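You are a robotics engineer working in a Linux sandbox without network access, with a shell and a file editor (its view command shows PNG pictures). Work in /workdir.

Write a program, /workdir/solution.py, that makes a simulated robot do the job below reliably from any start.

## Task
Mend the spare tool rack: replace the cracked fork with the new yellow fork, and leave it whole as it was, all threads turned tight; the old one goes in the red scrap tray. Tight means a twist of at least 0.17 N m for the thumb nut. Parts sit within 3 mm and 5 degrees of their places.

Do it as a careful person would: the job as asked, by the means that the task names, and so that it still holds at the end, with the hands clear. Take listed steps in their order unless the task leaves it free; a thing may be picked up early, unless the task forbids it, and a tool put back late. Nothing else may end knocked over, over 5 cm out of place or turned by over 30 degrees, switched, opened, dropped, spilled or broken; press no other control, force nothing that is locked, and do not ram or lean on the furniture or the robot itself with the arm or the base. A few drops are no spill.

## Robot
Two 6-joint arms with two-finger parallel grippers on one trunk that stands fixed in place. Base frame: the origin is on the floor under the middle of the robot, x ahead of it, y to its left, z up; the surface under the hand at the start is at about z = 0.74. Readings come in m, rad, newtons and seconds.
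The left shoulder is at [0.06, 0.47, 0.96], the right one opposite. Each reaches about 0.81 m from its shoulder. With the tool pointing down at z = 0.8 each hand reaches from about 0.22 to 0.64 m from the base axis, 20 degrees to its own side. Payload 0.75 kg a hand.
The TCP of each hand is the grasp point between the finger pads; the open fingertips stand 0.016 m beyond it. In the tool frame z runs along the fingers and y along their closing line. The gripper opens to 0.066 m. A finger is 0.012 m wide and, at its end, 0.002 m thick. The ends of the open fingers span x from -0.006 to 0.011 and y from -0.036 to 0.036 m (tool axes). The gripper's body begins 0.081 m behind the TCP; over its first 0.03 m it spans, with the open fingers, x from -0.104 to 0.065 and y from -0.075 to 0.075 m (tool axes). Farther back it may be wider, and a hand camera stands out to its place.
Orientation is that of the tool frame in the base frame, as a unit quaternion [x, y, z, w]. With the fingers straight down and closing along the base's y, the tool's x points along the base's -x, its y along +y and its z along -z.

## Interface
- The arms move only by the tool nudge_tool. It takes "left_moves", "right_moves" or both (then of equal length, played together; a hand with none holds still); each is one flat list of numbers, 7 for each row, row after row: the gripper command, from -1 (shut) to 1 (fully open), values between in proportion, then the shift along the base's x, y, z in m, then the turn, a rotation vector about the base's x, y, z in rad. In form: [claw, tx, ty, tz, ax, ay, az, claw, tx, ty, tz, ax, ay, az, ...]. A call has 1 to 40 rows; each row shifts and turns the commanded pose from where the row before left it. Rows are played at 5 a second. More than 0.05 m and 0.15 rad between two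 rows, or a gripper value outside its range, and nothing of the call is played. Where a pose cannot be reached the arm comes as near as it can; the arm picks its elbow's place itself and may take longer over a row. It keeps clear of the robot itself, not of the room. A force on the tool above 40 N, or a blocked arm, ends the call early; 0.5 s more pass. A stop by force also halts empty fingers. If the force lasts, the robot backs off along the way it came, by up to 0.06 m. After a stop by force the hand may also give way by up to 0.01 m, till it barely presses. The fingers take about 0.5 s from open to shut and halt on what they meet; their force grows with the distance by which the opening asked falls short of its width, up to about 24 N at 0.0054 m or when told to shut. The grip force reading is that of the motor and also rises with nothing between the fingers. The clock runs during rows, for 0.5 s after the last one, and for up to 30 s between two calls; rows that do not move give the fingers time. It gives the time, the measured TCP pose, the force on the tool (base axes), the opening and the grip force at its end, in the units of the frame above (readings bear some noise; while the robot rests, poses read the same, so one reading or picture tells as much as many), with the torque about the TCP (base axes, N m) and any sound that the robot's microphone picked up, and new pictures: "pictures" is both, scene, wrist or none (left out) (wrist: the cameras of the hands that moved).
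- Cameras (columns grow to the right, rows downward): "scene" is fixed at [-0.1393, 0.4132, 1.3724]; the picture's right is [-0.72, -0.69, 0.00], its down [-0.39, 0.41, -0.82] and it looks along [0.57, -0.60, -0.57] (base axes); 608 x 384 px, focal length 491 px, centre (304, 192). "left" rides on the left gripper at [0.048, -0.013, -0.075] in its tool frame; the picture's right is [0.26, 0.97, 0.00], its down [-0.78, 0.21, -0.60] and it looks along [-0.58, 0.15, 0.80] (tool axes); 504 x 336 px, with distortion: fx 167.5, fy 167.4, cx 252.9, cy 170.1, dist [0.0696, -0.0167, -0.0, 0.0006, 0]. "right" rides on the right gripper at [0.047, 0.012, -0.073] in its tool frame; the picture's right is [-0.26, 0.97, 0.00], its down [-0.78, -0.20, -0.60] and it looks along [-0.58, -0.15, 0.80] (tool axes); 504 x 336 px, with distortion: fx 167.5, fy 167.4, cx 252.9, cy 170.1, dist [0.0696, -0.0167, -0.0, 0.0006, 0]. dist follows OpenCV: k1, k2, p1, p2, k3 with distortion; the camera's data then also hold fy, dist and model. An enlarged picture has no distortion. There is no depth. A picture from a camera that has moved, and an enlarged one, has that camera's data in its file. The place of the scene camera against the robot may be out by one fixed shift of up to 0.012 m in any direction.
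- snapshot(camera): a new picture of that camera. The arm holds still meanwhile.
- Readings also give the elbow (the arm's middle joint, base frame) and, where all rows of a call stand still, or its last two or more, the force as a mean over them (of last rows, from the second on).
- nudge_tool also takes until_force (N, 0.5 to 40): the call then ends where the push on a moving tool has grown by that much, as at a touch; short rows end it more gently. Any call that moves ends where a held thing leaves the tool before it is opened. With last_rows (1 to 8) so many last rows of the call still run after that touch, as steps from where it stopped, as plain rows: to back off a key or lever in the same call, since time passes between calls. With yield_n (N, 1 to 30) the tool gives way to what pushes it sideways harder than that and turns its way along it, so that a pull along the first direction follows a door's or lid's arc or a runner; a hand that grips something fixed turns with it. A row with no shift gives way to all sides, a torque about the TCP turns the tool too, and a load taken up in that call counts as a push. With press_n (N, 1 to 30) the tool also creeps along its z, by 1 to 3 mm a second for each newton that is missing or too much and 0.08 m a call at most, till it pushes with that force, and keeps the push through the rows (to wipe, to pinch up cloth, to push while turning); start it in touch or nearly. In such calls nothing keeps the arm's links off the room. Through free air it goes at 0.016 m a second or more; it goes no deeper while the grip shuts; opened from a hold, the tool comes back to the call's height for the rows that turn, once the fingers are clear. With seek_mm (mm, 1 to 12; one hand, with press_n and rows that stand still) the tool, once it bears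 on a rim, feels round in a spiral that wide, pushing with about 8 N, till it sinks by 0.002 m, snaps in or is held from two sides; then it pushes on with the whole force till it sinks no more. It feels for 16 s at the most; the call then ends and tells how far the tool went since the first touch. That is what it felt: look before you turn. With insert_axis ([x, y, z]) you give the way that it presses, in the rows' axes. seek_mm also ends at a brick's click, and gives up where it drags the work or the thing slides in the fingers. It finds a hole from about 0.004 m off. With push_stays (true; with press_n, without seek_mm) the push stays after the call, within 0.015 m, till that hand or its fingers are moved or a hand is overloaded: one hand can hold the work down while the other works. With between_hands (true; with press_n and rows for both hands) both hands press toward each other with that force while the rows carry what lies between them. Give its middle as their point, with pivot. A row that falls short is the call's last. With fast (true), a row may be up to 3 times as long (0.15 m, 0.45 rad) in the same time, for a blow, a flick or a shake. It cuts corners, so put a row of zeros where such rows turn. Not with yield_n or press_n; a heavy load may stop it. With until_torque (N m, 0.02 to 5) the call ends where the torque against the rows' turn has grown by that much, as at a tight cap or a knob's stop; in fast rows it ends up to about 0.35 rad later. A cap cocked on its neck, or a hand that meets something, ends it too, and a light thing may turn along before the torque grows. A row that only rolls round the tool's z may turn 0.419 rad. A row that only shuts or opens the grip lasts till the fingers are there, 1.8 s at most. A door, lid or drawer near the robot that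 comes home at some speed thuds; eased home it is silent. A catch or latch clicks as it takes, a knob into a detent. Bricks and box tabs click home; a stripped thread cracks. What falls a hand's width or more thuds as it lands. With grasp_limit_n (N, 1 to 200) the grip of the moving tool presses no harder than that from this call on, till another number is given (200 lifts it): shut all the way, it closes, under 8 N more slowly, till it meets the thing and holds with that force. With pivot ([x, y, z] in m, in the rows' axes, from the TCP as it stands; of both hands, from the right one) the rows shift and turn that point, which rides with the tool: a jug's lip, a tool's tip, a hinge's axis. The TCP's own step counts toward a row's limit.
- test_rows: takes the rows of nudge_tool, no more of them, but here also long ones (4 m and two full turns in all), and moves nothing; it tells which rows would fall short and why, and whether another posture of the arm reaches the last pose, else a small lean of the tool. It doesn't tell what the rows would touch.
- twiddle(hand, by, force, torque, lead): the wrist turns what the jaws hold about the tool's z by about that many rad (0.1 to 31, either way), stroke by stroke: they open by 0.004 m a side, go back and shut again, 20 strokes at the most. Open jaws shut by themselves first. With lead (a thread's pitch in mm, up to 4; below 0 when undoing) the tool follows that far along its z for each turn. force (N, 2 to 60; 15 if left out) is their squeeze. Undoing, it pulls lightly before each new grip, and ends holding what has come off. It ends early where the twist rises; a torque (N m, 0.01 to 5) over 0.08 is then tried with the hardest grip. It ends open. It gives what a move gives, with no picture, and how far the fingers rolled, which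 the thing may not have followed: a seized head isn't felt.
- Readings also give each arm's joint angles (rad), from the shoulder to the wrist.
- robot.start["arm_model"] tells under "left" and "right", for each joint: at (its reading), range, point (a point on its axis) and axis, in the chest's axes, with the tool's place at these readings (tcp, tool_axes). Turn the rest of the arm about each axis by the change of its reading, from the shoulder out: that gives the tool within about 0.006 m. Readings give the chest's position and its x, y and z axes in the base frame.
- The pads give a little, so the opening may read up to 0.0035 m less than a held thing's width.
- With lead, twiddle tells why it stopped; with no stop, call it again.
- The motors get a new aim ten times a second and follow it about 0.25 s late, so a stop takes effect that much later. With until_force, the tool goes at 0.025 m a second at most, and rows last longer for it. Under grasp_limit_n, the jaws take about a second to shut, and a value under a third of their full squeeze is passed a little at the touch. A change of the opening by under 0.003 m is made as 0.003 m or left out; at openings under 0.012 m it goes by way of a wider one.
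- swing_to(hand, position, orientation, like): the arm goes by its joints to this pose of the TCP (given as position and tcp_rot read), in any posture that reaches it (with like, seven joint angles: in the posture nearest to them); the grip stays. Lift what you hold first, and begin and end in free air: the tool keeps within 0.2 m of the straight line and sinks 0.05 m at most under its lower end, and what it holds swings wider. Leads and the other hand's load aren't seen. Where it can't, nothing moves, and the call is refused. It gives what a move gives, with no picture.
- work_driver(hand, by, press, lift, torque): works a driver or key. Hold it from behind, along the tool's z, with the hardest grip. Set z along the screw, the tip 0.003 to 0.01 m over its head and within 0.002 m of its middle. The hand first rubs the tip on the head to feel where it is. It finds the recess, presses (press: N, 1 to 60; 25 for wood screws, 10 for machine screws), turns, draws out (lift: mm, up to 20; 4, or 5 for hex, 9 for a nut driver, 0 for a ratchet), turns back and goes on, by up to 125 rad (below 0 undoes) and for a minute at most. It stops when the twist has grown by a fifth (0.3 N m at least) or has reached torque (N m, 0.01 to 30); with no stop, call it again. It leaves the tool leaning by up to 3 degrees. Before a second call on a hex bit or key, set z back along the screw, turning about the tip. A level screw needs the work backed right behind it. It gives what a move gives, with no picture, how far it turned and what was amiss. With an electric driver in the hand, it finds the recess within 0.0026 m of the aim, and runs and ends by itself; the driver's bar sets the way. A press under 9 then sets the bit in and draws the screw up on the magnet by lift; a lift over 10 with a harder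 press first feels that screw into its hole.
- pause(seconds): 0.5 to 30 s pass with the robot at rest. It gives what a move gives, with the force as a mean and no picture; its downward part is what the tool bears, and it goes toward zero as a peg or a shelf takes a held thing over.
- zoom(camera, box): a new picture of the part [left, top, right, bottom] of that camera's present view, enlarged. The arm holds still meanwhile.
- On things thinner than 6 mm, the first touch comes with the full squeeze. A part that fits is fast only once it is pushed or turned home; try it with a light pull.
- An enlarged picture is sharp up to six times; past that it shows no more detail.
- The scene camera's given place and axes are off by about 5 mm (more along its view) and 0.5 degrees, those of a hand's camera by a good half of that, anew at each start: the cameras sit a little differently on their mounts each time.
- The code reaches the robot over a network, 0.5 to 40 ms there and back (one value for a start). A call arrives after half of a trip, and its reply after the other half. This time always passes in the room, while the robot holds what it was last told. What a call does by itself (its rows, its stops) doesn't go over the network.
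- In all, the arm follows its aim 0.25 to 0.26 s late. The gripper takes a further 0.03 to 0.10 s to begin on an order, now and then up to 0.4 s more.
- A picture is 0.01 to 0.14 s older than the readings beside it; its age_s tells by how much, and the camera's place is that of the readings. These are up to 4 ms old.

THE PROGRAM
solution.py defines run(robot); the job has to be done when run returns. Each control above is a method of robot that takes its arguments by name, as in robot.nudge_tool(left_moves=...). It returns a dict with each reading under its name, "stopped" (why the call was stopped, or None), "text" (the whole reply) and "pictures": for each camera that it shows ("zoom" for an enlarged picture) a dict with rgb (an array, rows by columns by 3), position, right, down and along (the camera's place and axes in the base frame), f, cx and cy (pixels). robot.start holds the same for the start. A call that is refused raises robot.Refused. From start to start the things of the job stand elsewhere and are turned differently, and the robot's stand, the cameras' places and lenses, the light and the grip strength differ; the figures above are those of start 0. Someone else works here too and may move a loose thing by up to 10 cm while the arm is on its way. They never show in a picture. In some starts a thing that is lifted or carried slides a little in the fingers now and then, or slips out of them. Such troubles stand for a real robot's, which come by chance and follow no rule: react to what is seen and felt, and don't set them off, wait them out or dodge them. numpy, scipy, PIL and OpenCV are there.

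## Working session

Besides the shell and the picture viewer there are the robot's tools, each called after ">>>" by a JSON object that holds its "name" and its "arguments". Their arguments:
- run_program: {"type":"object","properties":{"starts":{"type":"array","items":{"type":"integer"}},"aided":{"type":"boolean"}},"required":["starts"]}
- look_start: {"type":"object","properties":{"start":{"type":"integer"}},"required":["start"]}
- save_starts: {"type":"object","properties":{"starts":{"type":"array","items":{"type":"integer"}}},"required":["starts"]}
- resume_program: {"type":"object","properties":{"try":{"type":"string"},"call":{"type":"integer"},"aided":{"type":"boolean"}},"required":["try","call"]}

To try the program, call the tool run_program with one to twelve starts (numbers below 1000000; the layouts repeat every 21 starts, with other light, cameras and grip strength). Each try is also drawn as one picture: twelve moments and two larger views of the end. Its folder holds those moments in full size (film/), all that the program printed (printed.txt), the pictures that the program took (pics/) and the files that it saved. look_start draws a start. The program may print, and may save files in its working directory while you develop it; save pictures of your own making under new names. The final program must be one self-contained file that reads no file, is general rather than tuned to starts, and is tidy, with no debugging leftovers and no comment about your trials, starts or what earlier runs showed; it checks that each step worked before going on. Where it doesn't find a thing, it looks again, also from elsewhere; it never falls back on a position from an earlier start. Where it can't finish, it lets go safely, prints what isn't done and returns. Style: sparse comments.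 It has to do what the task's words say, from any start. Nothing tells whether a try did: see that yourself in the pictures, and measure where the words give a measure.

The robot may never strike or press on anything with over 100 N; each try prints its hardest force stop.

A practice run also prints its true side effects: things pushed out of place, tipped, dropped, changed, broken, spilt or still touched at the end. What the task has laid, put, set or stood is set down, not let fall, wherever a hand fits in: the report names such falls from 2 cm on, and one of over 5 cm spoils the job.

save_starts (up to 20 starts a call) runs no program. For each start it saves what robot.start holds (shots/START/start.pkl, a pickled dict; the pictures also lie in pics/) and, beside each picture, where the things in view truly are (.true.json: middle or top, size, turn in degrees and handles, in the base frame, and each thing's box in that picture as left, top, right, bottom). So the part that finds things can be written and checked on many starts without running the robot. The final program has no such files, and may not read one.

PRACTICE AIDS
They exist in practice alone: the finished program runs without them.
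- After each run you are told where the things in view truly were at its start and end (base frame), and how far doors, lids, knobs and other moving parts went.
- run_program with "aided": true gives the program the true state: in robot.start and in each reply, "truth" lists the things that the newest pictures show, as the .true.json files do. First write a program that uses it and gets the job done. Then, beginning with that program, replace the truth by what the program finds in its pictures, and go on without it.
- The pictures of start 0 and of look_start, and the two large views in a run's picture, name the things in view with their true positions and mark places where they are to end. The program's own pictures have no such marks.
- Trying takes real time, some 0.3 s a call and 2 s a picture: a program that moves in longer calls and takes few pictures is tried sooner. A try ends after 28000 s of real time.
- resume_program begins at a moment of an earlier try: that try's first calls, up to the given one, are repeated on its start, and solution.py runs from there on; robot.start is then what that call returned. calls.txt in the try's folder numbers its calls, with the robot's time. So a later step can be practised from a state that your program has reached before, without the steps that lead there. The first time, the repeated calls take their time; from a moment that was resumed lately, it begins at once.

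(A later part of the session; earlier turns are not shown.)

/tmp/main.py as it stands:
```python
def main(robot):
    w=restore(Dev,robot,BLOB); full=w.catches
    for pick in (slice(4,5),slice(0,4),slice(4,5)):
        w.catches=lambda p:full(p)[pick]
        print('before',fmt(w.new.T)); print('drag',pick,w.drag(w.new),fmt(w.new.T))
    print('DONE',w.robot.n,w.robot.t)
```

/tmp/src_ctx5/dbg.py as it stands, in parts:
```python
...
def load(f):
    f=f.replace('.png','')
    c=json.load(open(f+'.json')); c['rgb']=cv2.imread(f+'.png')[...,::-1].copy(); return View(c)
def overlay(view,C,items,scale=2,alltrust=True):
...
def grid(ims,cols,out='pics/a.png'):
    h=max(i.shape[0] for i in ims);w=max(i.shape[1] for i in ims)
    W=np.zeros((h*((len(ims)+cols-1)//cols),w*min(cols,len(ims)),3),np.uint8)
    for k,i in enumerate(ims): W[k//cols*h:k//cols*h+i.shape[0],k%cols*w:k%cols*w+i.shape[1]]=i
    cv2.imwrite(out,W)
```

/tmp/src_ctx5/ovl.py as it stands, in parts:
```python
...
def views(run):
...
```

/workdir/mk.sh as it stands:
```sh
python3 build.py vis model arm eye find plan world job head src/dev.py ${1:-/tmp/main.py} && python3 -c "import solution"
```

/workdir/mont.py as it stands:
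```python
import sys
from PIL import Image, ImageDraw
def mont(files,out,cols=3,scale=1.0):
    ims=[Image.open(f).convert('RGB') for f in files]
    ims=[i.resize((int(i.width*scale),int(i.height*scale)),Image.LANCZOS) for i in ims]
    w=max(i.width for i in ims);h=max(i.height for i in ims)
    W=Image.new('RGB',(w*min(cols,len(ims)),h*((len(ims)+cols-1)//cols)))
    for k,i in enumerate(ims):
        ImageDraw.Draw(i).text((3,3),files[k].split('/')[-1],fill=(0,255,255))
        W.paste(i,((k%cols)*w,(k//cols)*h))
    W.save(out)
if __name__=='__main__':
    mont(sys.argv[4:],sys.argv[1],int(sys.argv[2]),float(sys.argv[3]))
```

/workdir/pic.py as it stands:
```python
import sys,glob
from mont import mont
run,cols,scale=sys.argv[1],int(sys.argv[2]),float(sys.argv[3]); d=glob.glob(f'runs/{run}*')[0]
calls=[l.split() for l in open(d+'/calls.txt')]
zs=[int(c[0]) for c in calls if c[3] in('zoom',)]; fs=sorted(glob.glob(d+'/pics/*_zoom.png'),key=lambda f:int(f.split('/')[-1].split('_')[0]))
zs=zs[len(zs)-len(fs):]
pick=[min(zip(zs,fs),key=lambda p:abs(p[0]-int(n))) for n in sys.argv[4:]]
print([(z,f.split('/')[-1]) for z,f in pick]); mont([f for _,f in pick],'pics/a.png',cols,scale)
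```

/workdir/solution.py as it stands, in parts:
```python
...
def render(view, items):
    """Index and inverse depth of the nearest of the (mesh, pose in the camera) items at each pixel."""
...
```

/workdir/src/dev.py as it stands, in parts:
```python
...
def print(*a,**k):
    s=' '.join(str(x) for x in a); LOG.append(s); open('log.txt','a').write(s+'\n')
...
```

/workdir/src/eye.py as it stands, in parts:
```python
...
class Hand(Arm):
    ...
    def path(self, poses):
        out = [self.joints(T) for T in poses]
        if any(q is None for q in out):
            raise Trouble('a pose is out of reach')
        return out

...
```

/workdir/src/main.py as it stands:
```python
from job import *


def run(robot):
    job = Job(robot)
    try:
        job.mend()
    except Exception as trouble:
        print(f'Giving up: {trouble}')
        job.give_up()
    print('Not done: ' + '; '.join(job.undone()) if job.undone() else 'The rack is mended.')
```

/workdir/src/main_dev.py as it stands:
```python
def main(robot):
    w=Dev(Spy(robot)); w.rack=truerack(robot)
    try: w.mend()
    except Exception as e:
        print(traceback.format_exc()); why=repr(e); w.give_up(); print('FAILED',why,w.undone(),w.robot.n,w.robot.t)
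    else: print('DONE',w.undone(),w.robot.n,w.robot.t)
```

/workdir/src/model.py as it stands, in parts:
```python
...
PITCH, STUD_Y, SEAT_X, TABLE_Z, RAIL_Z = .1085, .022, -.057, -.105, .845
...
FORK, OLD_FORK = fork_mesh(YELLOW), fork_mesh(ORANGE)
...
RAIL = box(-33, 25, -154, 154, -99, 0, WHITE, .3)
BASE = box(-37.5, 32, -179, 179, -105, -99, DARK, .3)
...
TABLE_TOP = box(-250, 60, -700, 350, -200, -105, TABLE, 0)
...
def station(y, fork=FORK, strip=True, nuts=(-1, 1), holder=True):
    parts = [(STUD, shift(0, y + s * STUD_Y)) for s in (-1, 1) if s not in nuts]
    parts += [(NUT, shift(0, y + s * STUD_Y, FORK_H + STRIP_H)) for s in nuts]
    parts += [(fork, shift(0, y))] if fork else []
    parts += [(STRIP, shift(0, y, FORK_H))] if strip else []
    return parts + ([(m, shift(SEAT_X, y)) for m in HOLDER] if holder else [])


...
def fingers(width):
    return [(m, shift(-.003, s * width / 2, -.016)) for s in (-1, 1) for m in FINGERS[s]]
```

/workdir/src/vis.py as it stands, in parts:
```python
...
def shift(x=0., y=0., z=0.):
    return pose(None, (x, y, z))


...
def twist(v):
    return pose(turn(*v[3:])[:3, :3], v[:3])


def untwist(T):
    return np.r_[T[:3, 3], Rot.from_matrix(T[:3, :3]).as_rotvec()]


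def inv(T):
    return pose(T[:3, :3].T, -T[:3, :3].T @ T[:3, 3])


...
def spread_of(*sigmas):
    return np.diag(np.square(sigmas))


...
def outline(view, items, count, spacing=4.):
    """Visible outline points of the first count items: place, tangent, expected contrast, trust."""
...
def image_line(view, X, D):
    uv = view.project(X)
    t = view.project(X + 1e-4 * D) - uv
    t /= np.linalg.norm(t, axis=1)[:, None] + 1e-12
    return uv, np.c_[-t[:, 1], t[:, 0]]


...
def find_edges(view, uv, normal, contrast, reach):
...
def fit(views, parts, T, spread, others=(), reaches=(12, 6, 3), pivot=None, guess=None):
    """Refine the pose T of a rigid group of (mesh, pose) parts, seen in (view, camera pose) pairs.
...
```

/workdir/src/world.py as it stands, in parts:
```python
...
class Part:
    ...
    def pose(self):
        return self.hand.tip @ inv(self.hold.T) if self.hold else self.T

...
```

```bash
cd /workdir; d=runs/055_start165; cat $d/printed.txt; cut -c1-150 $d/calls.txt | sed -n '1,185p' | awk '{print $1,$2,$3,$4,$5,$6}' | grep -v pause | grep -E "zoom" | tr '\n' ';'; ls $d/pics | grep png | tr '\n' ' '
```

```text
the right camera has lost the rack
the right camera has lost the rack
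Giving up: the right camera has lost the rack
Not done: the cracked fork is not in the scrap tray; the new fork is not on the rack
5 6.4 s zoom  ;7 7.6 s zoom  ;10 14.7 s zoom  ;13 21.1 s zoom  ;16 27.6 s zoom  ;19 34.0 s zoom  ;22 38.8 s zoom  ;27 48.9 s zoom  ;29 50.1 s zoom  ;32 56.0 s zoom  ;35 62.2 s zoom  ;38 68.5 s zoom  ;41 76.1 s zoom  ;44 81.1 s zoom  ;50 100.3 s zoom  ;55 115.7 s zoom  ;59 120.3 s zoom  ;65 137.1 s zoom  ;70 143.3 s zoom  ;74 162.7 s zoom  ;78 166.5 s zoom  ;88 178.2 s zoom  ;98 190.8 s zoom  ;104 227.9 s zoom  ;116 243.0 s zoom  ;122 261.0 s zoom  ;124 262.3 s zoom  ;127 265.6 s zoom  ;129 267.6 s zoom  ;136 278.2 s zoom  ;139 282.8 s zoom  ;143 288.5 s zoom  ;145 289.7 s zoom  ;151 296.3 s zoom  ;153 298.8 s zoom  ;160 309.3 s zoom  ;163 315.3 s zoom  ;167 323.0 s zoom  ;169 324.3 s zoom  ;173 328.4 s zoom  ;175 330.9 s zoom  ;000_left.png 000_right.png 000_scene.png 006_zoom.png 008_zoom.png 012_zoom.png 016_zoom.png 020_zoom.png 024_zoom.png 028_zoom.png 034_zoom.png 036_zoom.png 040_zoom.png 044_zoom.png 048_zoom.png 052_zoom.png 056_zoom.png 064_zoom.png 070_zoom.png 075_zoom.png 083_zoom.png 089_zoom.png 094_zoom.png 098_zoom.png 109_zoom.png 121_zoom.png 129_zoom.png 142_zoom.png 149_zoom.png 151_zoom.png 155_zoom.png 157_zoom.png 164_zoom.png 168_zoom.png 172_zoom.png 174_zoom.png 180_zoom.png 183_zoom.png 190_zoom.png 194_zoom.png 198_zoom.png 200_zoom.png 204_zoom.png 206_zoom.png 
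```

```bash
cd /workdir; cat src/vis.py
```

```text
import cv2
import numpy as np
from scipy.ndimage import map_coordinates
from scipy.spatial import ConvexHull
from scipy.spatial.transform import Rotation as Rot

MM = 0.001
UNKNOWN, YELLOW, ORANGE, BRASS, DARK, WHITE, STEEL, TABLE, FINGER, RED, BORE = range(11)
# Look of each material: yellowness, log brightness, redness, and how far that brightness can be trusted.
LOOKS = np.array([[.2, 0, 0, 0], [1.05, .5, 0, .7], [.95, .2, 0, .6], [1., -.1, 0, .5], [.05, -.9, 0, 1], [0, .5, 0, .8],
                  [.2, -.1, 0, .4], [.35, 0, 0, .8], [.05, -1.4, 0, 1], [.55, 0, .6, .5], [.05, -1.6, 0, 1]])


def pose(R=None, p=(0, 0, 0)):
    T = np.eye(4)
    T[:3, 3] = p
    if R is not None:
        T[:3, :3] = R
    return T


def shift(x=0., y=0., z=0.):
    return pose(None, (x, y, z))


def turn(x=0., y=0., z=0.):
    return pose(cv2.Rodrigues(np.array([x, y, z], float))[0])


def raised(T, height):
    return shift(z=height) @ T


def twist(v):
    return pose(turn(*v[3:])[:3, :3], v[:3])


def untwist(T):
    return np.r_[T[:3, 3], Rot.from_matrix(T[:3, :3]).as_rotvec()]


def inv(T):
    return pose(T[:3, :3].T, -T[:3, :3].T @ T[:3, 3])


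def apply(T, P):
    return np.asarray(P) @ T[:3, :3].T + T[:3, 3]


def first(pair):
    return pair[0]


def spread_of(*sigmas):
    return np.diag(np.square(sigmas))


class Mesh:
    """Closed surface of flat faces, wound anticlockwise as seen from outside; given in mm."""

    def __init__(self, verts, faces, look, trust=1.):
        self.verts, self.faces, self.look, self.trust = np.array(verts, float) * MM, faces, look, trust
        self.centres = np.array([self.verts[f].mean(0) for f in faces])
        n = np.array([np.cross(self.verts[f], self.verts[np.roll(f, -1)]).sum(0) for f in faces])
        self.normals = n / np.linalg.norm(n, axis=1)[:, None]
        owner = {(a, b): k for k, f in enumerate(faces) for a, b in zip(f, np.roll(f, -1))}
        self.edges = np.array([(a, b, k, owner[b, a]) for (a, b), k in owner.items() if (b, a) in owner])


def loft(rings, look, trust=1.):
    n, m = len(rings[0]), len(rings)
    faces = [list(range(n))[::-1], list(range(n * (m - 1), n * m))]
    faces += [[j * n + i, j * n + (i + 1) % n, (j + 1) * n + (i + 1) % n, (j + 1) * n + i]
              for j in range(m - 1) for i in range(n)]
    return Mesh(np.concatenate(rings), faces, look, trust)


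def prism(outline, z0, z1, look, trust=1.):
    return loft([[(x, y, z) for x, y in outline] for z in (z0, z1)], look, trust)


def box(x0, x1, y0, y1, z0, z1, look, trust=1.):
    return prism([(x0, y0), (x1, y0), (x1, y1), (x0, y1)], z0, z1, look, trust)


def lathe(profile, look, trust=1., n=20, at=(0, 0)):
    a = np.arange(n) * 2 * np.pi / n
    return loft([np.c_[at[0] + r * np.cos(a), at[1] + r * np.sin(a), np.full(n, z)] for r, z in profile], look, trust)


def hull(points, look, trust=1.):
    P = np.array(points, float)
    H = ConvexHull(P)
    faces = [list(f if np.cross(P[f[1]] - P[f[0]], P[f[2]] - P[f[0]]) @ e[:3] > 0 else f[::-1])
             for f, e in zip(H.simplices, H.equations)]
    return Mesh(P, faces, look, trust)


class View:
    """An undistorted picture with the camera's reported pose."""

    def __init__(self, pic):
        self.rgb, self.f = np.asarray(pic['rgb']), pic['f']
        self.c = np.array([pic['cx'], pic['cy']]) - .5
        if pic.get('dist') is not None:
            K = np.array([[self.f, 0, self.c[0]], [0, pic.get('fy', self.f), self.c[1]], [0, 0, 1]])
            new = np.array([[self.f, 0, self.c[0]], [0, self.f, self.c[1]], [0, 0, 1]])
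            self.rgb = cv2.undistort(self.rgb, K, np.array(pic['dist'], float), None, new)
        axes = np.array([pic['right'], pic['down'], pic['along']], float).T
        self.T = pose(Rot.from_matrix(axes).as_matrix(), pic['position'])
        self.h, self.w = self.rgb.shape[:2]
        r, g, b = np.moveaxis(cv2.GaussianBlur(self.rgb.astype(np.float32), (0, 0), .8), 2, 0)
        light = (r + g + b) / 3 + 14
        glare = np.clip((g - 215) / 40, 0, 1) * np.clip((g - b - 20) / 40, 0, 1)
        self.yellow = np.maximum(((r + g) / 2 - b) / light, .9 * glare)
        self.red, self.bright = (r - g) / light, np.log(light)

    def project(self, P):
        return self.f * P[..., :2] / np.maximum(P[..., 2:], 1e-3) + self.c

    def inside(self, uv, margin=2):
        return (uv > margin).all(-1) & (uv < (self.w - 1 - margin, self.h - 1 - margin)).all(-1)


def render(view, items):
    """Index and inverse depth of the nearest of the (mesh, pose in the camera) items at each pixel."""
    index = np.full((view.h, view.w), -1, np.int16)
    near = np.zeros((view.h, view.w), np.float32)
    xs, ys = (np.arange(view.w) - view.c[0]) / view.f, (np.arange(view.h) - view.c[1]) / view.f
    for k, (mesh, T) in enumerate(items):
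        P = apply(T, mesh.verts)
        uv = view.project(P)
        if P[:, 2].max() < .01 or (uv.max(0) < 0).any() or (uv.min(0) > (view.w, view.h)).any():
            continue
        N = mesh.normals @ T[:3, :3].T
        d = (N * apply(T, mesh.centres)).sum(1)
        for j in np.flatnonzero(d < -1e-6):
            Q = P[mesh.faces[j]]
            if Q[:, 2].min() < .008:
                Q = clip_near(Q, .008)
                if len(Q) < 3:
                    continue
            q = view.project(Q)
            x0, y0 = np.maximum(np.floor(q.min(0)).astype(int), 0)
            x1, y1 = np.minimum(np.ceil(q.max(0)).astype(int) + 1, (view.w, view.h))
            if x1 <= x0 or y1 <= y0:
                continue
            mask = np.zeros((y1 - y0, x1 - x0), np.uint8)
            cv2.fillPoly(mask, [np.round((q - (x0, y0)) * 16).astype(np.int32)], 1, shift=4)
            w = (N[j, 0] * xs[None, x0:x1] + N[j, 1] * ys[y0:y1, None] + N[j, 2]) / d[j]
            w = np.clip(w, 1 / Q[:, 2].max(), 1 / Q[:, 2].min())
            win = (mask > 0) & (w > near[y0:y1, x0:x1])
            near[y0:y1, x0:x1][win] = w[win]
            index[y0:y1, x0:x1][win] = k
    return index, near


def clip_near(Q, z):
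    out = []
    for a, b in zip(Q, np.roll(Q, -1, 0)):
        if a[2] >= z:
            out.append(a)
        if (a[2] >= z) != (b[2] >= z):
            out.append(a + (b - a) * (z - a[2]) / (b[2] - a[2]))
    return np.array(out)


def outline(view, items, count, spacing=4.):
    """Visible outline points of the first count items: place, tangent, expected contrast, trust."""
    index, near = render(view, items)
    looks = np.array([m.look for m, _ in items] + [UNKNOWN])
    hidden = cv2.dilate((looks[index] == FINGER).astype(np.uint8), np.ones((9, 9), np.uint8)) > 0
    rows = []
    for k, (mesh, T) in enumerate(items[:count]):
        if mesh.trust <= 0 or not (index == k).any():
            continue
        P = apply(T, mesh.verts)
        front = ((mesh.normals @ T[:3, :3].T) * apply(T, mesh.centres)).sum(1) < 0
        e = mesh.edges[front[mesh.edges[:, 2]] & ~front[mesh.edges[:, 3]]]
        e = e[np.minimum(P[e[:, 0], 2], P[e[:, 1], 2]) > .008]
        A, B = P[e[:, 0]], P[e[:, 1]]
        length = np.minimum(np.linalg.norm(view.project(A) - view.project(B), axis=1), 2000)
        n = np.diff(np.r_[0, np.round(np.cumsum(length) / spacing)]).astype(int)
        if not n.sum():
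            continue
        i = np.repeat(np.arange(len(e)), n)
        t = np.concatenate([(np.arange(m) + .5) / m for m in n if m])[:, None]
        X = 1 / ((1 - t) / A[i, 2:] + t / B[i, 2:]) * ((1 - t) * A[i] / A[i, 2:] + t * B[i] / B[i, 2:])
        D = (B - A)[i] / np.linalg.norm((B - A)[i], axis=1)[:, None]
        uv, normal = image_line(view, X, D)
        ok = view.inside(uv, 5)
        X, D, uv, normal = X[ok], D[ok], uv[ok], normal[ok]
        at = lambda image, s: image[tuple(np.round(uv + s * normal).astype(int).T[::-1])]
        ok = (at(index, -1.5) == k) & (at(index, 2.2) != k) & (at(near, 2.2) < 1 / (X[:, 2] * (1 - 5 / view.f)))
        ok &= looks[at(index, 2.2)] != mesh.look
        ok &= at(near, -1.5) < 1 / (X[:, 2] * (1 - 20 / view.f))
        if mesh.look != FINGER:
            ok &= ~at(hidden, 0)
        outer = LOOKS[looks[at(index, 2.2)]]
        contrast = LOOKS[mesh.look, :3] - outer[:, :3]
        contrast[:, 1] *= .7 * np.minimum(LOOKS[mesh.look, 3], outer[:, 3])
        if mesh.look in (FINGER, DARK):
            contrast[outer[:, 3] == 0] = (0, -.6, 0)
        ok &= np.linalg.norm(contrast, axis=1) > .25
        rows.append(np.c_[X, D, contrast, np.full(len(X), mesh.trust)][ok])
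    return np.concatenate(rows) if rows else np.zeros((0, 10))


def image_line(view, X, D):
    uv = view.project(X)
    t = view.project(X + 1e-4 * D) - uv
    t /= np.linalg.norm(t, axis=1)[:, None] + 1e-12
    return uv, np.c_[-t[:, 1], t[:, 0]]


def edge_scores(view, uv, normal, contrast, reach):
    s = np.arange(-reach - 1, reach + 2.)
    along = np.c_[normal[:, 1], -normal[:, 0]]
    pts = uv[:, None, None] + s[None, :, None, None] * normal[:, None, None] \
        + np.array([-1.5, 0, 1.5])[None, None, :, None] * along[:, None, None]
    grid = [pts[..., 1], pts[..., 0]]
    unit = contrast / np.linalg.norm(contrast, axis=1)[:, None]
    line = sum(w * unit[:, i:i + 1] * map_coordinates(im, grid, order=1, mode='nearest').mean(2)
               for i, (w, im) in enumerate(((1, view.yellow), (.7, view.bright), (1, view.red))))
    return s[1:-1], line[:, :-2] - line[:, 2:]


def find_edges(view, uv, normal, contrast, reach):
    s, score = edge_scores(view, uv, normal, contrast, reach)
    peak = (score[:, 1:-1] >= score[:, :-2]) & (score[:, 1:-1] >= score[:, 2:])
    j = 1 + np.argmax(peak * np.minimum(score[:, 1:-1], .35) * np.exp(-.5 * (s[1:-1] / (.8 * reach)) ** 2), 1)
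    a, b, c = (score[np.arange(len(j)), j + o] for o in (-1, 0, 1))
    ok = (b >= a) & (b >= c) & (b > .06)
    return s[j] + np.clip(.5 * (a - c) / np.minimum(a - 2 * b + c, -1e-6), -.5, .5), ok * np.clip(b / .2, 0, 1)


def fit(views, parts, T, spread, others=(), reaches=(12, 6, 3), pivot=None, guess=None):
    """Refine the pose T of a rigid group of (mesh, pose) parts, seen in (view, camera pose) pairs.

    spread is the prior's covariance about the pivot. Returns the pose, the share of the outline that lies
    on an edge, and the covariance that is left."""
    pivot = np.eye(4) if pivot is None else pivot
    prior, G = T @ pivot, (T if guess is None else guess) @ pivot
    W = np.linalg.inv(spread)
    H, share = W, 0.
    for reach in reaches:
        seen = []
        for view, C in views:
            items = [(m, inv(C) @ G @ inv(pivot) @ L) for m, L in parts] + [(m, inv(C) @ L) for m, L in others]
            o = outline(view, items, len(parts))
            back = inv(G) @ C
            if len(o):
                seen.append((view, C, apply(back, o[:, :3]), o[:, 3:6] @ back[:3, :3].T, o[:, 6:9], o[:, 9]))
        if not seen:
            break
        for _ in range(2):
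            found = []
            for view, C, X, D, contrast, trust in seen:
                A = inv(C) @ G
                uv, normal = image_line(view, apply(A, X), D @ A[:3, :3].T)
                s, w = find_edges(view, uv, normal, contrast, reach)
                found.append((uv + s[:, None] * normal, normal, w * trust))
            for width in (1., .6, .4, .4):
                H, g, hits, total = W.copy(), -W @ untwist(inv(prior) @ G), 0., 0.
                for (view, C, X, _, _, trust), (target, normal, w) in zip(seen, found):
                    A = inv(C) @ G
                    P = apply(A, X)
                    r = ((target - view.project(P)) * normal).sum(1)
                    dP = view.f / P[:, 2:] * np.c_[normal, -(normal * P[:, :2]).sum(1) / P[:, 2]] @ A[:3, :3]
                    J = np.c_[dP, np.cross(X, dP)]
                    weight = w / (1 + (r / (width * reach * .5)) ** 2) ** 2 / 2.5 ** 2
                    H += J.T @ (J * weight[:, None])
                    g += J.T @ (weight * r)
                    hits += (trust * (w > 0) * (abs(r) < np.maximum(1.5, .0006 * view.f / P[:, 2]))).sum()
                    total += trust.sum()
                G = G @ twist(np.linalg.solve(H, g))
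                share = hits / total
    return twist(untwist(G @ inv(pivot))), share, np.linalg.inv(H)
```

```bash
cd /workdir; python3 pic.py 055_start165 4 0.42 104 116 122 124 127 129 136 139 143 145 151 153 160 163 167 175; sed -n '104,185p' runs/055_start165/calls.txt | cut -c1-110 | awk 'NR%1==0' | head -90
```

```text
[(104, '129_zoom.png'), (116, '142_zoom.png'), (122, '149_zoom.png'), (124, '151_zoom.png'), (127, '155_zoom.png'), (129, '157_zoom.png'), (136, '164_zoom.png'), (139, '168_zoom.png'), (143, '172_zoom.png'), (145, '174_zoom.png'), (151, '180_zoom.png'), (153, '183_zoom.png'), (160, '190_zoom.png'), (163, '194_zoom.png'), (167, '198_zoom.png'), (175, '206_zoom.png')]
104 227.9 s zoom
105 228.9 s swing_to
106 230.7 s nudge_tool
107 232.1 s nudge_tool
108 233.4 s nudge_tool
109 234.8 s nudge_tool
110 236.1 s nudge_tool
111 237.7 s nudge_tool
112 238.5 s nudge_tool
113 239.8 s nudge_tool
114 241.9 s nudge_tool
115 242.9 s pause
116 243.0 s zoom
117 244.1 s swing_to
118 251.1 s nudge_tool
119 258.9 s nudge_tool
120 259.9 s nudge_tool
121 260.9 s pause
122 261.0 s zoom
123 262.3 s pause
124 262.3 s zoom
125 264.5 s nudge_tool
126 265.6 s pause
127 265.6 s zoom
128 267.6 s pause
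129 267.6 s zoom
130 269.5 s nudge_tool
131 270.5 s nudge_tool
132 272.8 s nudge_tool
133 273.7 s swing_to
134 277.1 s nudge_tool
135 278.1 s pause
136 278.2 s zoom
137 281.7 s nudge_tool
138 282.8 s pause
139 282.8 s zoom
140 286.5 s nudge_tool
141 287.4 s nudge_tool
142 288.4 s pause
143 288.5 s zoom
144 289.7 s pause
145 289.7 s zoom
146 291.8 s nudge_tool
147 292.5 s swing_to
148 293.9 s nudge_tool
149 295.2 s nudge_tool
150 296.3 s pause
151 296.3 s zoom
152 298.7 s pause
153 298.8 s zoom
154 300.8 s nudge_tool
155 301.8 s nudge_tool
156 303.9 s nudge_tool
157 304.8 s swing_to
158 308.2 s nudge_tool
159 309.2 s pause
160 309.3 s zoom
161 314.3 s nudge_tool
162 315.3 s pause
163 315.3 s zoom
164 321.1 s nudge_tool
165 321.9 s nudge_tool
166 322.9 s pause
167 323.0 s zoom
168 324.3 s pause
169 324.3 s zoom
170 326.6 s nudge_tool
171 327.3 s swing_to
172 328.4 s pause
173 328.4 s zoom
174 330.9 s pause
175 330.9 s zoom
176 333.0 s nudge_tool
177 333.9 s nudge_tool
178 336.1 s nudge_tool
179 344.0 s nudge_tool
180 344.8 s nudge_tool
181 345.5 s nudge_tool
182 347.9 s nudge_tool
183 349.6 s nudge_tool
```

View /workdir/pics/a.png

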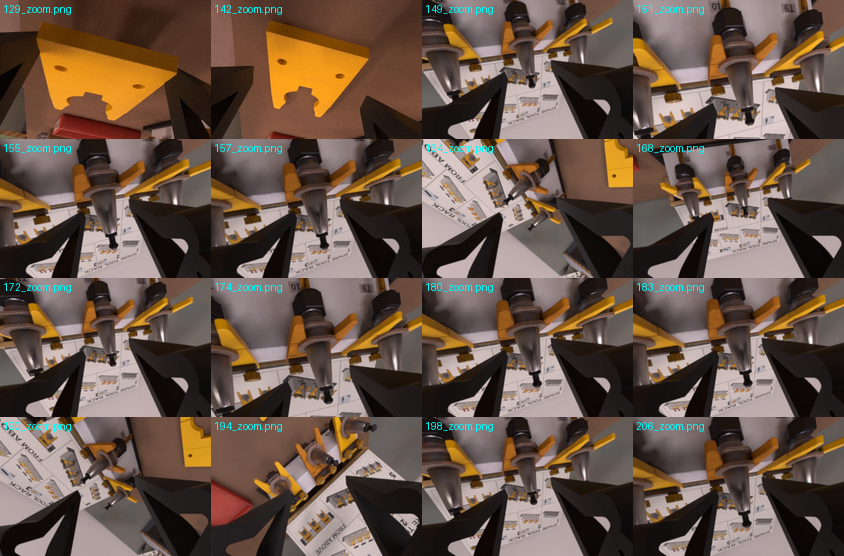

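```bash
cd /workdir; cat src/dbg.py src/ovl.py ov.py; cat runs/055_start165/pics/155_zoom.json; ls runs/055_start165
```

```text
import json
from model import *
def load(f):
    f=f.replace('.png','')
    c=json.load(open(f+'.json')); c['rgb']=cv2.imread(f+'.png')[...,::-1].copy(); return View(c)
def overlay(view,C,items,scale=2,alltrust=True):
    its=[(m,inv(C)@L) for m,L in items]
    tr=[m.trust for m,_ in its]
    if alltrust:
        for m,_ in its: m.trust=1
    lk=LOOKS.copy()
    o=outline(view,its,len(its),2.5)
    index,_=render(view,its)
    for (m,_),t in zip(its,tr): m.trust=t
    im=cv2.resize(view.rgb[...,::-1],None,fx=scale,fy=scale,interpolation=cv2.INTER_CUBIC).copy()
    for (m,T) in its:
        pass
    e=np.argwhere((index[:-1,:-1]!=index[1:,:-1])|(index[:-1,:-1]!=index[:-1,1:]))[::3]
    for v,u in e: im[min(int((v+1)*scale),im.shape[0]-1),min(int((u+1)*scale),im.shape[1]-1)]=(255,0,255)
    for u,v in (view.project(o[:,:3])+.5)*scale: cv2.circle(im,(int(u),int(v)),1 if scale>1.5 else 0,(255,255,0),-1)
    return im
def grid(ims,cols,out='pics/a.png'):
    h=max(i.shape[0] for i in ims);w=max(i.shape[1] for i in ims)
    W=np.zeros((h*((len(ims)+cols-1)//cols),w*min(cols,len(ims)),3),np.uint8)
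    for k,i in enumerate(ims): W[k//cols*h:k//cols*h+i.shape[0],k%cols*w:k%cols*w+i.shape[1]]=i
    cv2.imwrite(out,W)
import sys,glob,pickle
from dbg import *
def views(run):
    d=glob.glob(f'runs/{run}*')[0]; calls=[l.split() for l in open(d+'/calls.txt')]
    zs=[int(c[0]) for c in calls if c[3]=='zoom']; fs=sorted(glob.glob(d+'/pics/*_zoom.png'),key=lambda f:int(f.split('/')[-1].split('_')[0]))
    files=dict(zip(zs[len(zs)-len(fs):],fs)); cams=pickle.load(open(d+'/cams.pkl','rb'))
    def get(n):
        n=min((k for k in cams if k in files),key=lambda k:abs(k-n)); C,items,tip=cams[n]
        return load(files[n]),C,[(eval(k),L) for k,L in items],tip,n
    return get
import sys; sys.path.insert(0,'src')
from ovl import *
get=views(sys.argv[1]); ims=[]
for n in sys.argv[4:]:
    v,C,items,tip,n=get(int(n)); im=overlay(v,C,items,float(sys.argv[3])); cv2.putText(im,str(n),(4,14),0,.5,(255,255,0)); ims.append(im)
grid(ims,int(sys.argv[2]))
{"position": [0.3418, -0.0334, 0.8834], "right": [-0.2512, 0.9307, 0.2657], "down": [0.0114, -0.2717, 0.9623], "along": [0.9679, 0.2447, 0.0575], "f": 224.8, "cx": 253.3, "cy": 205.4, "age_s": 0.041}calls.txt
film
film.png
pics
printed.txt
solution.py
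```

View /workdir/runs/055_start165/pics/155_zoom.png

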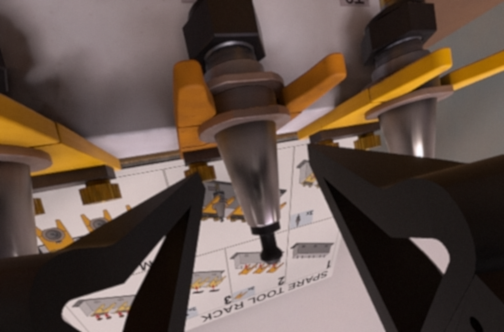

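```bash
cd /workdir; cat > /tmp/a165.py <<'E'
import sys; sys.path.insert(0,'src')
from dbg import *
import glob
R=shift(.515,.003,.845)
ims=[]
items=[(m,shift(0,0)) for m in (RAIL,BASE,TABLE_TOP)]+station(PITCH)+station(-PITCH)+station(0,OLD_FORK)
corr=np.eye(4)
for n in ('149','155','180','206'):
    v=load(f'runs/055_start165/pics/{n}_zoom.png')
    C=inv(R)@v.T
    best=(0,None)
    # fingers in camera frame approx
    rng=np.random.default_rng(0)
    mount=inv(shift(.003,0,.016))@pose(np.array([[-.26,.97,0],[-.78,-.2,-.6],[-.58,-.15,.8]]).T,(.047,.012,-.073)); mount[:3,:3]=Rot.from_matrix(mount[:3,:3]).as_matrix()
    res=[]
    for k in range(12):
        C0=corr@C@twist(rng.normal(0,1,6)*[.004,.004,.004,.02,.02,.02]*(k>0))
        T=C0@inv(mount); others=[(m,T@L) for m,L in fingers(.05)]
        G,share,_=fit([(v,C0)],items,np.eye(4),spread_of(*[.01]*3,*[.05]*3),others,(30,20,12,6,3),T)
        res.append((share,inv(G)@C0))
    print(n,[round(r[0],2) for r in res])
    share,Cb=max(res,key=first)
    if n=='149': corr=Cb@inv(C)
    print(untwist(Cb)[:3]*1000)
    T=Cb@inv(mount)
    ims.append(overlay(v,Cb,items+[(m,T@L) for m,L in fingers(.05)],1.5))
grid(ims,2)
E
OMP_NUM_THREADS=1 python3 /tmp/a165.py
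```

```text
149 [np.float64(0.66), np.float64(0.67), np.float64(0.67), np.float64(0.65), np.float64(0.67), np.float64(0.66), np.float64(0.64), np.float64(0.67), np.float64(0.66), np.float64(0.66), np.float64(0.67), np.float64(0.67)]
[-204.56005923  -49.58944979   64.39814204]
155 [np.float64(0.65), np.float64(0.65), np.float64(0.65), np.float64(0.65), np.float64(0.65), np.float64(0.65), np.float64(0.65), np.float64(0.65), np.float64(0.65), np.float64(0.65), np.float64(0.65), np.float64(0.65)]
[-170.40043512  -36.20395998   38.08712059]
180 [np.float64(0.66), np.float64(0.66), np.float64(0.65), np.float64(0.66), np.float64(0.66), np.float64(0.65), np.float64(0.65), np.float64(0.65), np.float64(0.66), np.float64(0.65), np.float64(0.65), np.float64(0.66)]
[-169.18222834  -37.40510389   39.41677522]
206 [np.float64(0.67), np.float64(0.67), np.float64(0.67), np.float64(0.66), np.float64(0.67), np.float64(0.67), np.float64(0.67), np.float64(0.67), np.float64(0.67), np.float64(0.66), np.float64(0.68), np.float64(0.66)]
[-168.66040238  -35.74018208   38.39587969]
```

View /workdir/pics/a.png

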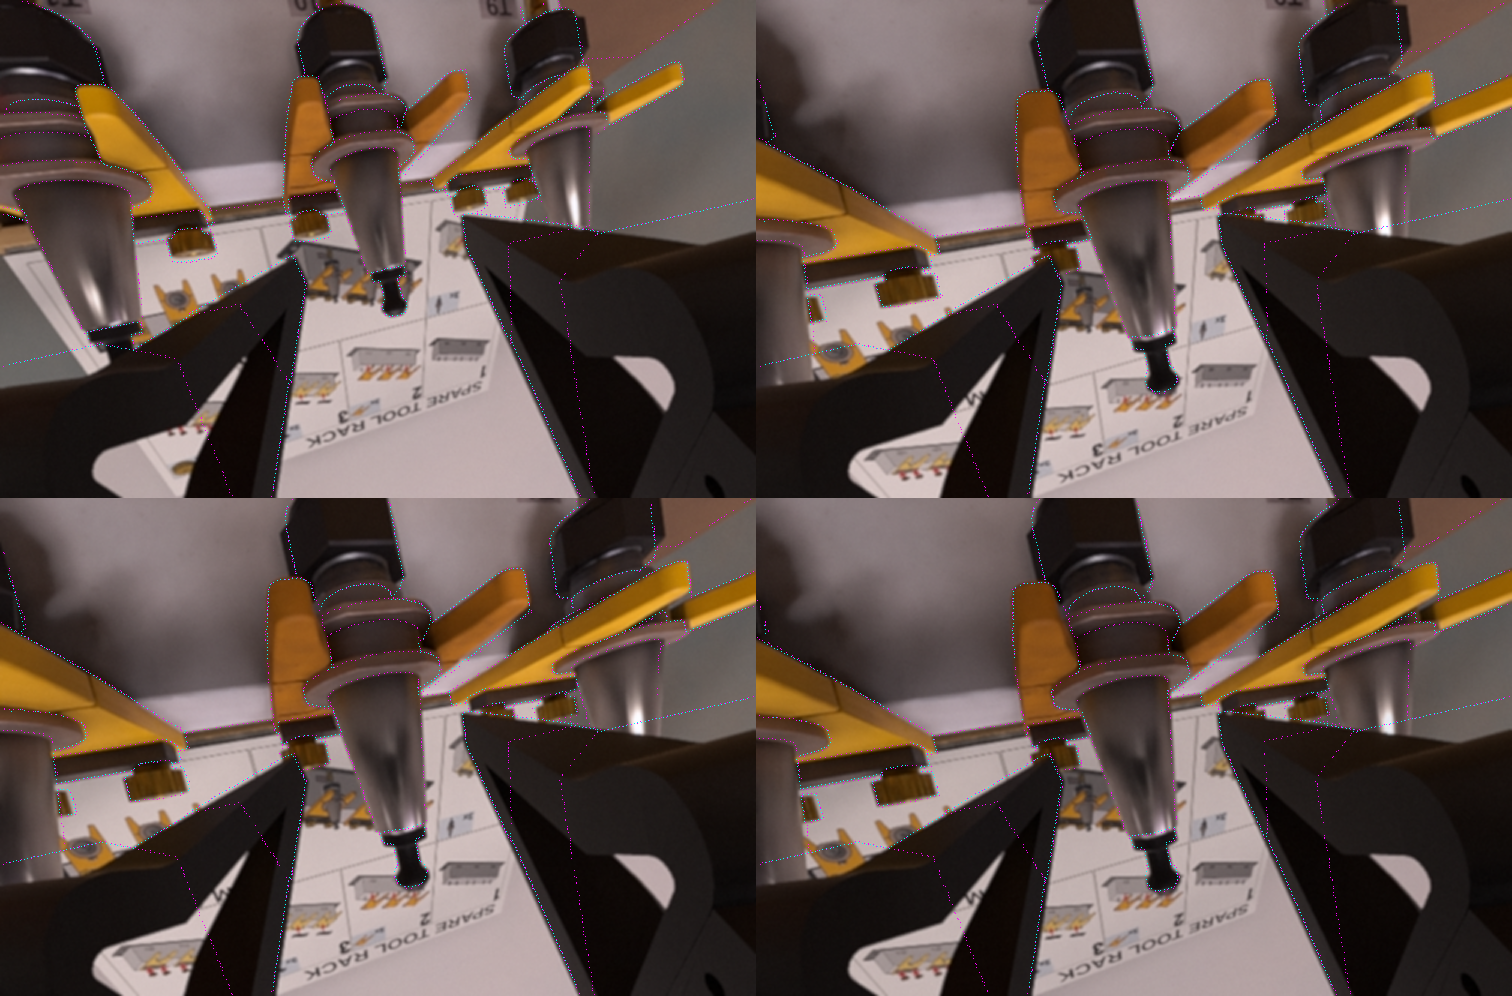

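```bash
cd /workdir; cat >> /tmp/a165.py <<'E'
its=[(m,inv(Cb)@L) for m,L in items]
index,near=render(v,its)
col=index[:,480]; ch=np.flatnonzero(np.diff(col)); print([(int(c),int(col[c]),int(col[c+1])) for c in ch])
col=index[:,20]; ch=np.flatnonzero(np.diff(col)); print([(int(c),int(col[c]),int(col[c+1])) for c in ch])
print(cv2.__version__)
E
OMP_NUM_THREADS=1 python3 /tmp/a165.py | tail -3; cp src/main_dev.py /tmp/main.py; sh mk.sh; wc -l solution.py
```

```text
[(9, 2, -1), (56, -1, 5), (79, 5, -1)]
[(102, 0, 17), (146, 17, 20), (161, 20, 19), (289, 19, 24)]
4.12.0
2198 solution.py
```

>>> {"name": "run_program", "arguments": {"starts": [165,156], "aided": true}}

```text
start 165: the program ran to its end; ended at 2593 s after 1432 calls; force stops 0; side effects: none; picture: runs/056_start165/film.png
truly, at the start (base frame, m): yellow fork middle [0.497, 0.112, 0.849], turned 90.0 degrees; clamp strip middle [0.515, 0.112, 0.858], turned -90.0 degrees; spare tool holder middle [0.458, 0.112, 0.849], turned -90.0 degrees; yellow fork middle [0.393, 0.063, 0.744], turned -41.0 degrees; clamp strip middle [0.515, 0.003, 0.858], turned -90.0 degrees; spare tool holder middle [0.458, 0.003, 0.849], turned -90.0 degrees; yellow fork middle [0.497, -0.105, 0.849], turned 90.0 degrees; clamp strip middle [0.515, -0.105, 0.858], turned -90.0 degrees; spare tool holder middle [0.458, -0.105, 0.849], turned -90.0 degrees; thumb nut middle [0.515, 0.134, 0.869], turned -90.0 degrees; thumb nut middle [0.515, 0.09, 0.869], turned -90.0 degrees; thumb nut middle [0.515, 0.025, 0.869], turned -90.0 degrees; thumb nut middle [0.515, -0.019, 0.869], turned -90.0 degrees; thumb nut middle [0.515, -0.083, 0.869], turned -90.0 degrees; thumb nut middle [0.515, -0.127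, 0.869], turned -90.0 degrees; cracked fork middle [0.497, 0.003, 0.849], turned 90.0 degrees
truly, at the end (base frame, m): yellow fork middle [0.497, 0.112, 0.849], turned 90.0 degrees; clamp strip middle [0.515, 0.112, 0.858], turned -90.0 degrees; spare tool holder middle [0.458, 0.112, 0.849], turned -90.0 degrees; yellow fork middle [0.497, 0.004, 0.849], turned 89.0 degrees; clamp strip middle [0.516, 0.004, 0.858], turned -90.0 degrees; spare tool holder middle [0.459, 0.005, 0.849], turned -89.0 degrees; yellow fork middle [0.497, -0.105, 0.849], turned 90.0 degrees; clamp strip middle [0.515, -0.105, 0.858], turned -90.0 degrees; spare tool holder middle [0.458, -0.105, 0.849], turned -90.0 degrees; thumb nut middle [0.515, 0.134, 0.869], turned -90.0 degrees; thumb nut middle [0.515, 0.09, 0.869], turned -90.0 degrees; thumb nut middle [0.515, 0.025, 0.869], turned 17.0 degrees; thumb nut middle [0.515, -0.019, 0.869], turned -33.0 degrees; thumb nut middle [0.515, -0.083, 0.869], turned -90.0 degrees; thumb nut middle [0.515, -0.127, 0.869], turned -90.0 degrees; cracked fork middle [0.407, -0.274, 0.748], turned -91.0 degrees
DONE [] 1432 2593.1 | cpu 154

start 156: the program ran to its end; ended at 2748 s after 1541 calls; force stops 0; side effects: none; picture: runs/056_start156/film.png
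truly, at the start (base frame, m): yellow fork middle [0.497, 0.111, 0.849], turned 90.0 degrees; clamp strip middle [0.515, 0.111, 0.858], turned -90.0 degrees; spare tool holder middle [0.458, 0.111, 0.849], turned -90.0 degrees; yellow fork middle [0.405, 0.175, 0.744], turned 131.0 degrees; clamp strip middle [0.515, 0.003, 0.858], turned -90.0 degrees; spare tool holder middle [0.458, 0.003, 0.849], turned -90.0 degrees; yellow fork middle [0.497, -0.106, 0.849], turned 90.0 degrees; clamp strip middle [0.515, -0.106, 0.858], turned -90.0 degrees; spare tool holder middle [0.458, -0.106, 0.849], turned -90.0 degrees; thumb nut middle [0.515, 0.134, 0.869], turned -90.0 degrees; thumb nut middle [0.515, 0.09, 0.869], turned -90.0 degrees; thumb nut middle [0.515, 0.025, 0.869], turned -90.0 degrees; thumb nut middle [0.515, -0.019, 0.869], turned -90.0 degrees; thumb nut middle [0.515, -0.083, 0.869], turned -90.0 degrees; thumb nut middle [0.515, -0.127, 0.869], turned -90.0 degrees; cracked fork middle [0.497, 0.003, 0.849], turned 90.0 degrees
truly, at the end (base frame, m): yellow fork middle [0.497, 0.111, 0.849], turned 90.0 degrees; clamp strip middle [0.515, 0.111, 0.858], turned -90.0 degrees; spare tool holder middle [0.458, 0.111, 0.849], turned -90.0 degrees; yellow fork middle [0.498, 0.004, 0.849], turned 90.0 degrees; clamp strip middle [0.516, 0.003, 0.858], turned -90.0 degrees; spare tool holder middle [0.459, 0.004, 0.849], turned -90.0 degrees; yellow fork middle [0.497, -0.106, 0.849], turned 90.0 degrees; clamp strip middle [0.515, -0.106, 0.858], turned -90.0 degrees; spare tool holder middle [0.458, -0.106, 0.849], turned -90.0 degrees; thumb nut middle [0.515, 0.134, 0.869], turned -90.0 degrees; thumb nut middle [0.515, 0.09, 0.869], turned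 -90.0 degrees; thumb nut middle [0.515, 0.025, 0.869], turned 15.0 degrees; thumb nut middle [0.515, -0.019, 0.869], turned 28.0 degrees; thumb nut middle [0.515, -0.083, 0.869], turned -90.0 degrees; thumb nut middle [0.515, -0.127, 0.869], turned -90.0 degrees; cracked fork middle [0.403, -0.275, 0.748], turned -90.0 degrees
DONE [] 1541 2747.5 | cpu 136
```

```bash
cd /workdir; grep -n -A22 "=== pull_holder" runs/056_start165/log.txt | cut -c1-170; cat src/mock.py src/sim.py; cat runs/055_start165/pics/000_right.json
```

```text
43:=== pull_holder_ call 116 t 242
44-    look 122 0.50 [0.2 0.3 0.2] [ 0.1 -0.   0.1]
45-    look 124 0.50 [0.3 0.3 0.8] [-0.3  0.  -0.2]
46-    measure 126 tool holder 0.67 [ 2.1 -0.3 -0.4] [ 0.1  0.5 -0. ]
47-    look 129 0.40 [0.2 0.3 0.2] [ 0.1 -0.   0.1]
48-    look 131 0.39 [0.3 0.2 0.4] [-0.  -0.  -0.2]
49-the right camera has lost the rack
50-    look 138 0.61 [-0.3  0.5  0.3] [-0.  0.  0.]
51-    look 141 0.58 [ 0.  -0.2  0.1] [-0.  0.  0.]
52-    look 145 0.53 [ 0.1 -0.1  0.1] [-0.1 -0.1 -0.2]
53-    measure 147 tool holder 0.62 [-0.1 -0.  -0. ] [ 0.  0. -0.]
54-    look 151 0.41 [0.3 0.3 0.3] [-0.  0. -0.]
55-    look 153 0.42 [0.  0.7 0. ] [ 0.1 -0.1 -0. ]
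56-156   300 pull 0    [-27.9  -0.7   0.4] [-0.1 -0.4  0. ] w29.6
57-157   304 out       [-84.3  -0.9  -5.1] [-0.5 -0.2 -0.3] w29.6 | [-141.2   -1.    -1.1] [-0.5 -0.2 -0.3] | ['[-142.    1.   -2.] yaw -180 tilt 179']
58-=== offer_holder_ call 158 t 304
59-    measure 161 tool holder 0.64 [ 0.9  0.  -0.3] [ 0.8 -0.1  0.5]
60-=== hand_over_left call 161 t 307
61-    look 165 0.65 [ 0.5 -0.1  0.2] [ 0.  -0.1  0.2]
62-    measure 167 tool holder 0.76 [-3.5  1.5 -1. ] [-0.  -0.3 -0.2]
63-    measure 171 tool holder 0.56 [-1.5  1.1 -0.5] [ 0.  -0.3 -0.2]
64-    measure 174 tool holder 0.65 [ 0.  -0.2  0.2] [ 0. -0.  0.]
65-    measure 178 tool holder 0.60 [ 0.  -0.5  0.5] [ 0.1 -0.   0.1]
import sys,json,pickle,time; sys.path.insert(0,'src')
from job import *
np.set_printoptions(precision=1,suppress=True,linewidth=170)
def truth(s):
    out=[]
    for c in ('scene','left','right'): out+=json.load(open(f'shots/{s}/pics/000_{c}.true.json'))['things']
    f=[t for t in out if t['name']=='cracked fork'][0]; P=lambda f:pose(None,f['centre'])@turn(z=np.radians(f['yaw']-90))@shift(.018,0,-.004)
    n=[t for t in out if t['name']=='yellow fork' and t['centre'][2]<.8]
    return P(f),(inv(P(f))@P(n[0]) if n else None)
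class R:
    def __init__(s,st): s.start=pickle.load(open(f'shots/{st}/start.pkl','rb'))
def make(s,cls=Job):
    w=cls(R(s)); rack,new=truth(s)
    for h in w.hands: h.base=inv(rack); h.q=h.solve(tool((.26,-.36*h.sign,1.08),0,10)); h.cmd=h.q.copy(); h.read=h.fk(h.q)
    w.new.T=None if new is None else level(new,TABLE_Z); w.tray.T=shift(-.097,-.283,TABLE_Z); w.assign_hands(); return w
def load_ck(run,name,start,cls=Job):
    import glob
    n,st=pickle.load(open(glob.glob(f'runs/{run}*')[0]+f'/ck_{name}.pkl','rb')); w=cls(R(start)); objs=[w]+w.hands+w.parts
    for o,d in zip(objs,st):
        for k,v in d.items():
            tag=v[0] if isinstance(v,tuple) and v and isinstance(v[0],str) else None
            setattr(o,k,objs[v[1]] if tag=='@' else Grasp(objs[v[1]],*v[2:]) if tag=='G' else v)
    for n in w.nuts: n.rest(n.lie)
    return w
def fmt(T):
    v=untwist(T); return '%s %s'%(v[:3]*1000, np.degrees(v[3:]))
"""Kinematic dry run of the whole plan."""
from mock import *
import job, traceback
class Dry(Job):
    verbose=False
    def setup(w):
        w.worst=(1,None); w.moves=0; w.log=[]
        for h in w.hands:
            def follow(path,width=None,h=h,**k):
                h.q=path[-1].copy(); h.cmd=h.q.copy(); h.read=h.fk(h.q); w.moves+=1
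                if width is not None: h.grip(width)
                return True
            def grip(width,h=h,**k):
                h.width=width if width>0 else w.expect; return h.width
            h.follow,h.grip,h.relax,h.swing=follow,grip,lambda:None,lambda q,h=h:h.follow([q])
            h.look=lambda *a:None; h.width=OPEN
    def travel(w,hand,T,width=None):
        room=w.room(hand); ex=points_of(w.held(hand)); wd=max(hand.width,width or 0); path=room.route(hand,T,wd,ex)
        c=min(room.clearance(hand,q,wd,ex) for q in path)
        if c<w.worst[0]: w.worst=c,w.step
        hand.follow(path,width=width)
    def look(w,*a): return True
    def measure(w,hand,part,*a,**k): return part.pose,1.
    def spot(w,*a): return True
    def prepare(w): return True
    def take(w,part,grasp): w.expect=grasp.width; w.log.append(f'{grasp.hand.name[0]}:{part.name.split()[0]}'); return super().take(part,grasp)
    def lower(w,hand,G,depth):
        p=[p for p in w.parts if p.hand is hand][0]; z=w.floor
        hand.move(raised(hand.tip,z-p.pose[2,3])); return True
    def set_down(w,part,T): w.floor=T[2,3]; w.log.append('(%d,%d)'%tuple(T[:2,3]*1000)); return super().set_down(part,T)
    def put_on(w,part,seat,yaw=0.): w.floor=seat; return super().put_on(part,seat,yaw)
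    def reach_nut(w,nut,plan): w.expect=.02; w.off=True; return super().reach_nut(nut,plan)
    def start_nut(w,nut): w.off=False; return super().start_nut(nut)
    def comes_off(w): return True
    def twist_nut(w,nut,plan): return .3,1
    def grip_holder(w,g): w.expect=g.width; return super().grip_holder(g)
    def hand_over(w,hand):
        r=super().hand_over(hand); w.log.append('meet(%d,%d) L%.2f q4 %.1f'%(*w.holder.pose[:2,3]*1000,w.lever(hand,w.holder.pose),hand.q[4])); return r
    def hold_aside(w):
        r=super().hold_aside(); w.log.append('aside(%d,%d) L%.2f'%(*w.holder.pose[:2,3]*1000,w.lever(w.helper,w.holder.pose))); return r
    def holder_yaw(w,hand): w.yaws=getattr(w,'yaws',0)+1; return 30 if w.yaws==1 else 0
    def look_for(w,hands,part,place):
        T=w.tray0 if part is w.tray else w.where[part]; r=super().look_for(hands,part,place); part.T=T; return r
    def search(w,hands,part): w.tray0=w.tray.T; w.where={part:part.T}; lie=part.lie; super().search(hands,part); part.rest(lie)
    def examine(w,hands,nut): pass
    def regroup(w): raise
    def drag(w,part):
        w.expect=.02; ok=super().drag(part); w.log.append('drag %s (%d,%d)'%(ok,*part.T[:2,3]*1000)); return ok
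    def persist(w,step,*a):
        w.step=step.__name__+' '+' '.join(getattr(x,'name','') for x in a[:1]); t=time.process_time(); super().persist(step,*a)
        if w.verbose: print(w.step,'%.1f'%(time.process_time()-t),w.log[-2:])
def dry(s,change=None):
    w=make(s,Dry); w.setup(); t=time.process_time()
    if w.new.T is None: w.new.T=shift(-.15,.2,TABLE_Z)
    if change: change(w)
    try: w.mend(); res='ok'
    except Trouble as e: res=f'FAIL in {w.step}: {e}'+(traceback.format_exc() if Dry.verbose else '')
    print(s,w.worker.name,res,'cpu %.0f'%(time.process_time()-t),'worst %.1f %s'%(w.worst[0]*1000,w.worst[1]),' '.join(w.log),flush=True)
if __name__=='__main__':
    Dry.verbose=len(sys.argv)==2
    for s in sys.argv[1:]: dry(int(s))
{"position": [0.275, -0.7129, 1.1338], "right": [0.2567, 0.9664, 0.017], "down": [0.7887, -0.2196, 0.5744], "along": [0.5587, -0.134, -0.8185], "f": 167.5, "cx": 252.9, "cy": 170.1, "fy": 167.4, "dist": [0.0696, -0.0167, -0.0, 0.0006, 0], "model": "radial", "age_s": 0.043}
```

```bash
cd /workdir; cat > /tmp/b165.py <<'E'
import sys; sys.path.insert(0,'src')
from ovl import *
get=views(sys.argv[1]); ims=[]
for n in sys.argv[2:]:
    v,C,items,tip,n=get(int(n))
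    its=[(m,inv(C)@L) for m,L in items]
    cnt=len(its)-6
    o=outline(v,its,cnt)
    uv,normal=image_line(v,o[:,:3],o[:,3:6]); s,w=find_edges(v,uv,normal,o[:,6:9],3)
    hit=(w>0)&(abs(s)<np.maximum(1.5,.0006*v.f/o[:,2]))
    print(n,len(o),(hit*o[:,9]).sum()/o[:,9].sum())
    im=cv2.resize(v.rgb[...,::-1],None,fx=1.5,fy=1.5).copy()
    for p,h,t in zip((uv+.5)*1.5,hit,o[:,9]): cv2.circle(im,(int(p[0]),int(p[1])),2 if t>.6 else 1,(0,255,0) if h else (0,0,255),-1)
    ims.append(im)
grid(ims,2)
E
python3 /tmp/b165.py 056_start165 122 131 141 153
```

```text
122 494 0.3912658601357333
131 453 0.3646364795918368
141 529 0.53480032599837
153 436 0.42774279085183964
```

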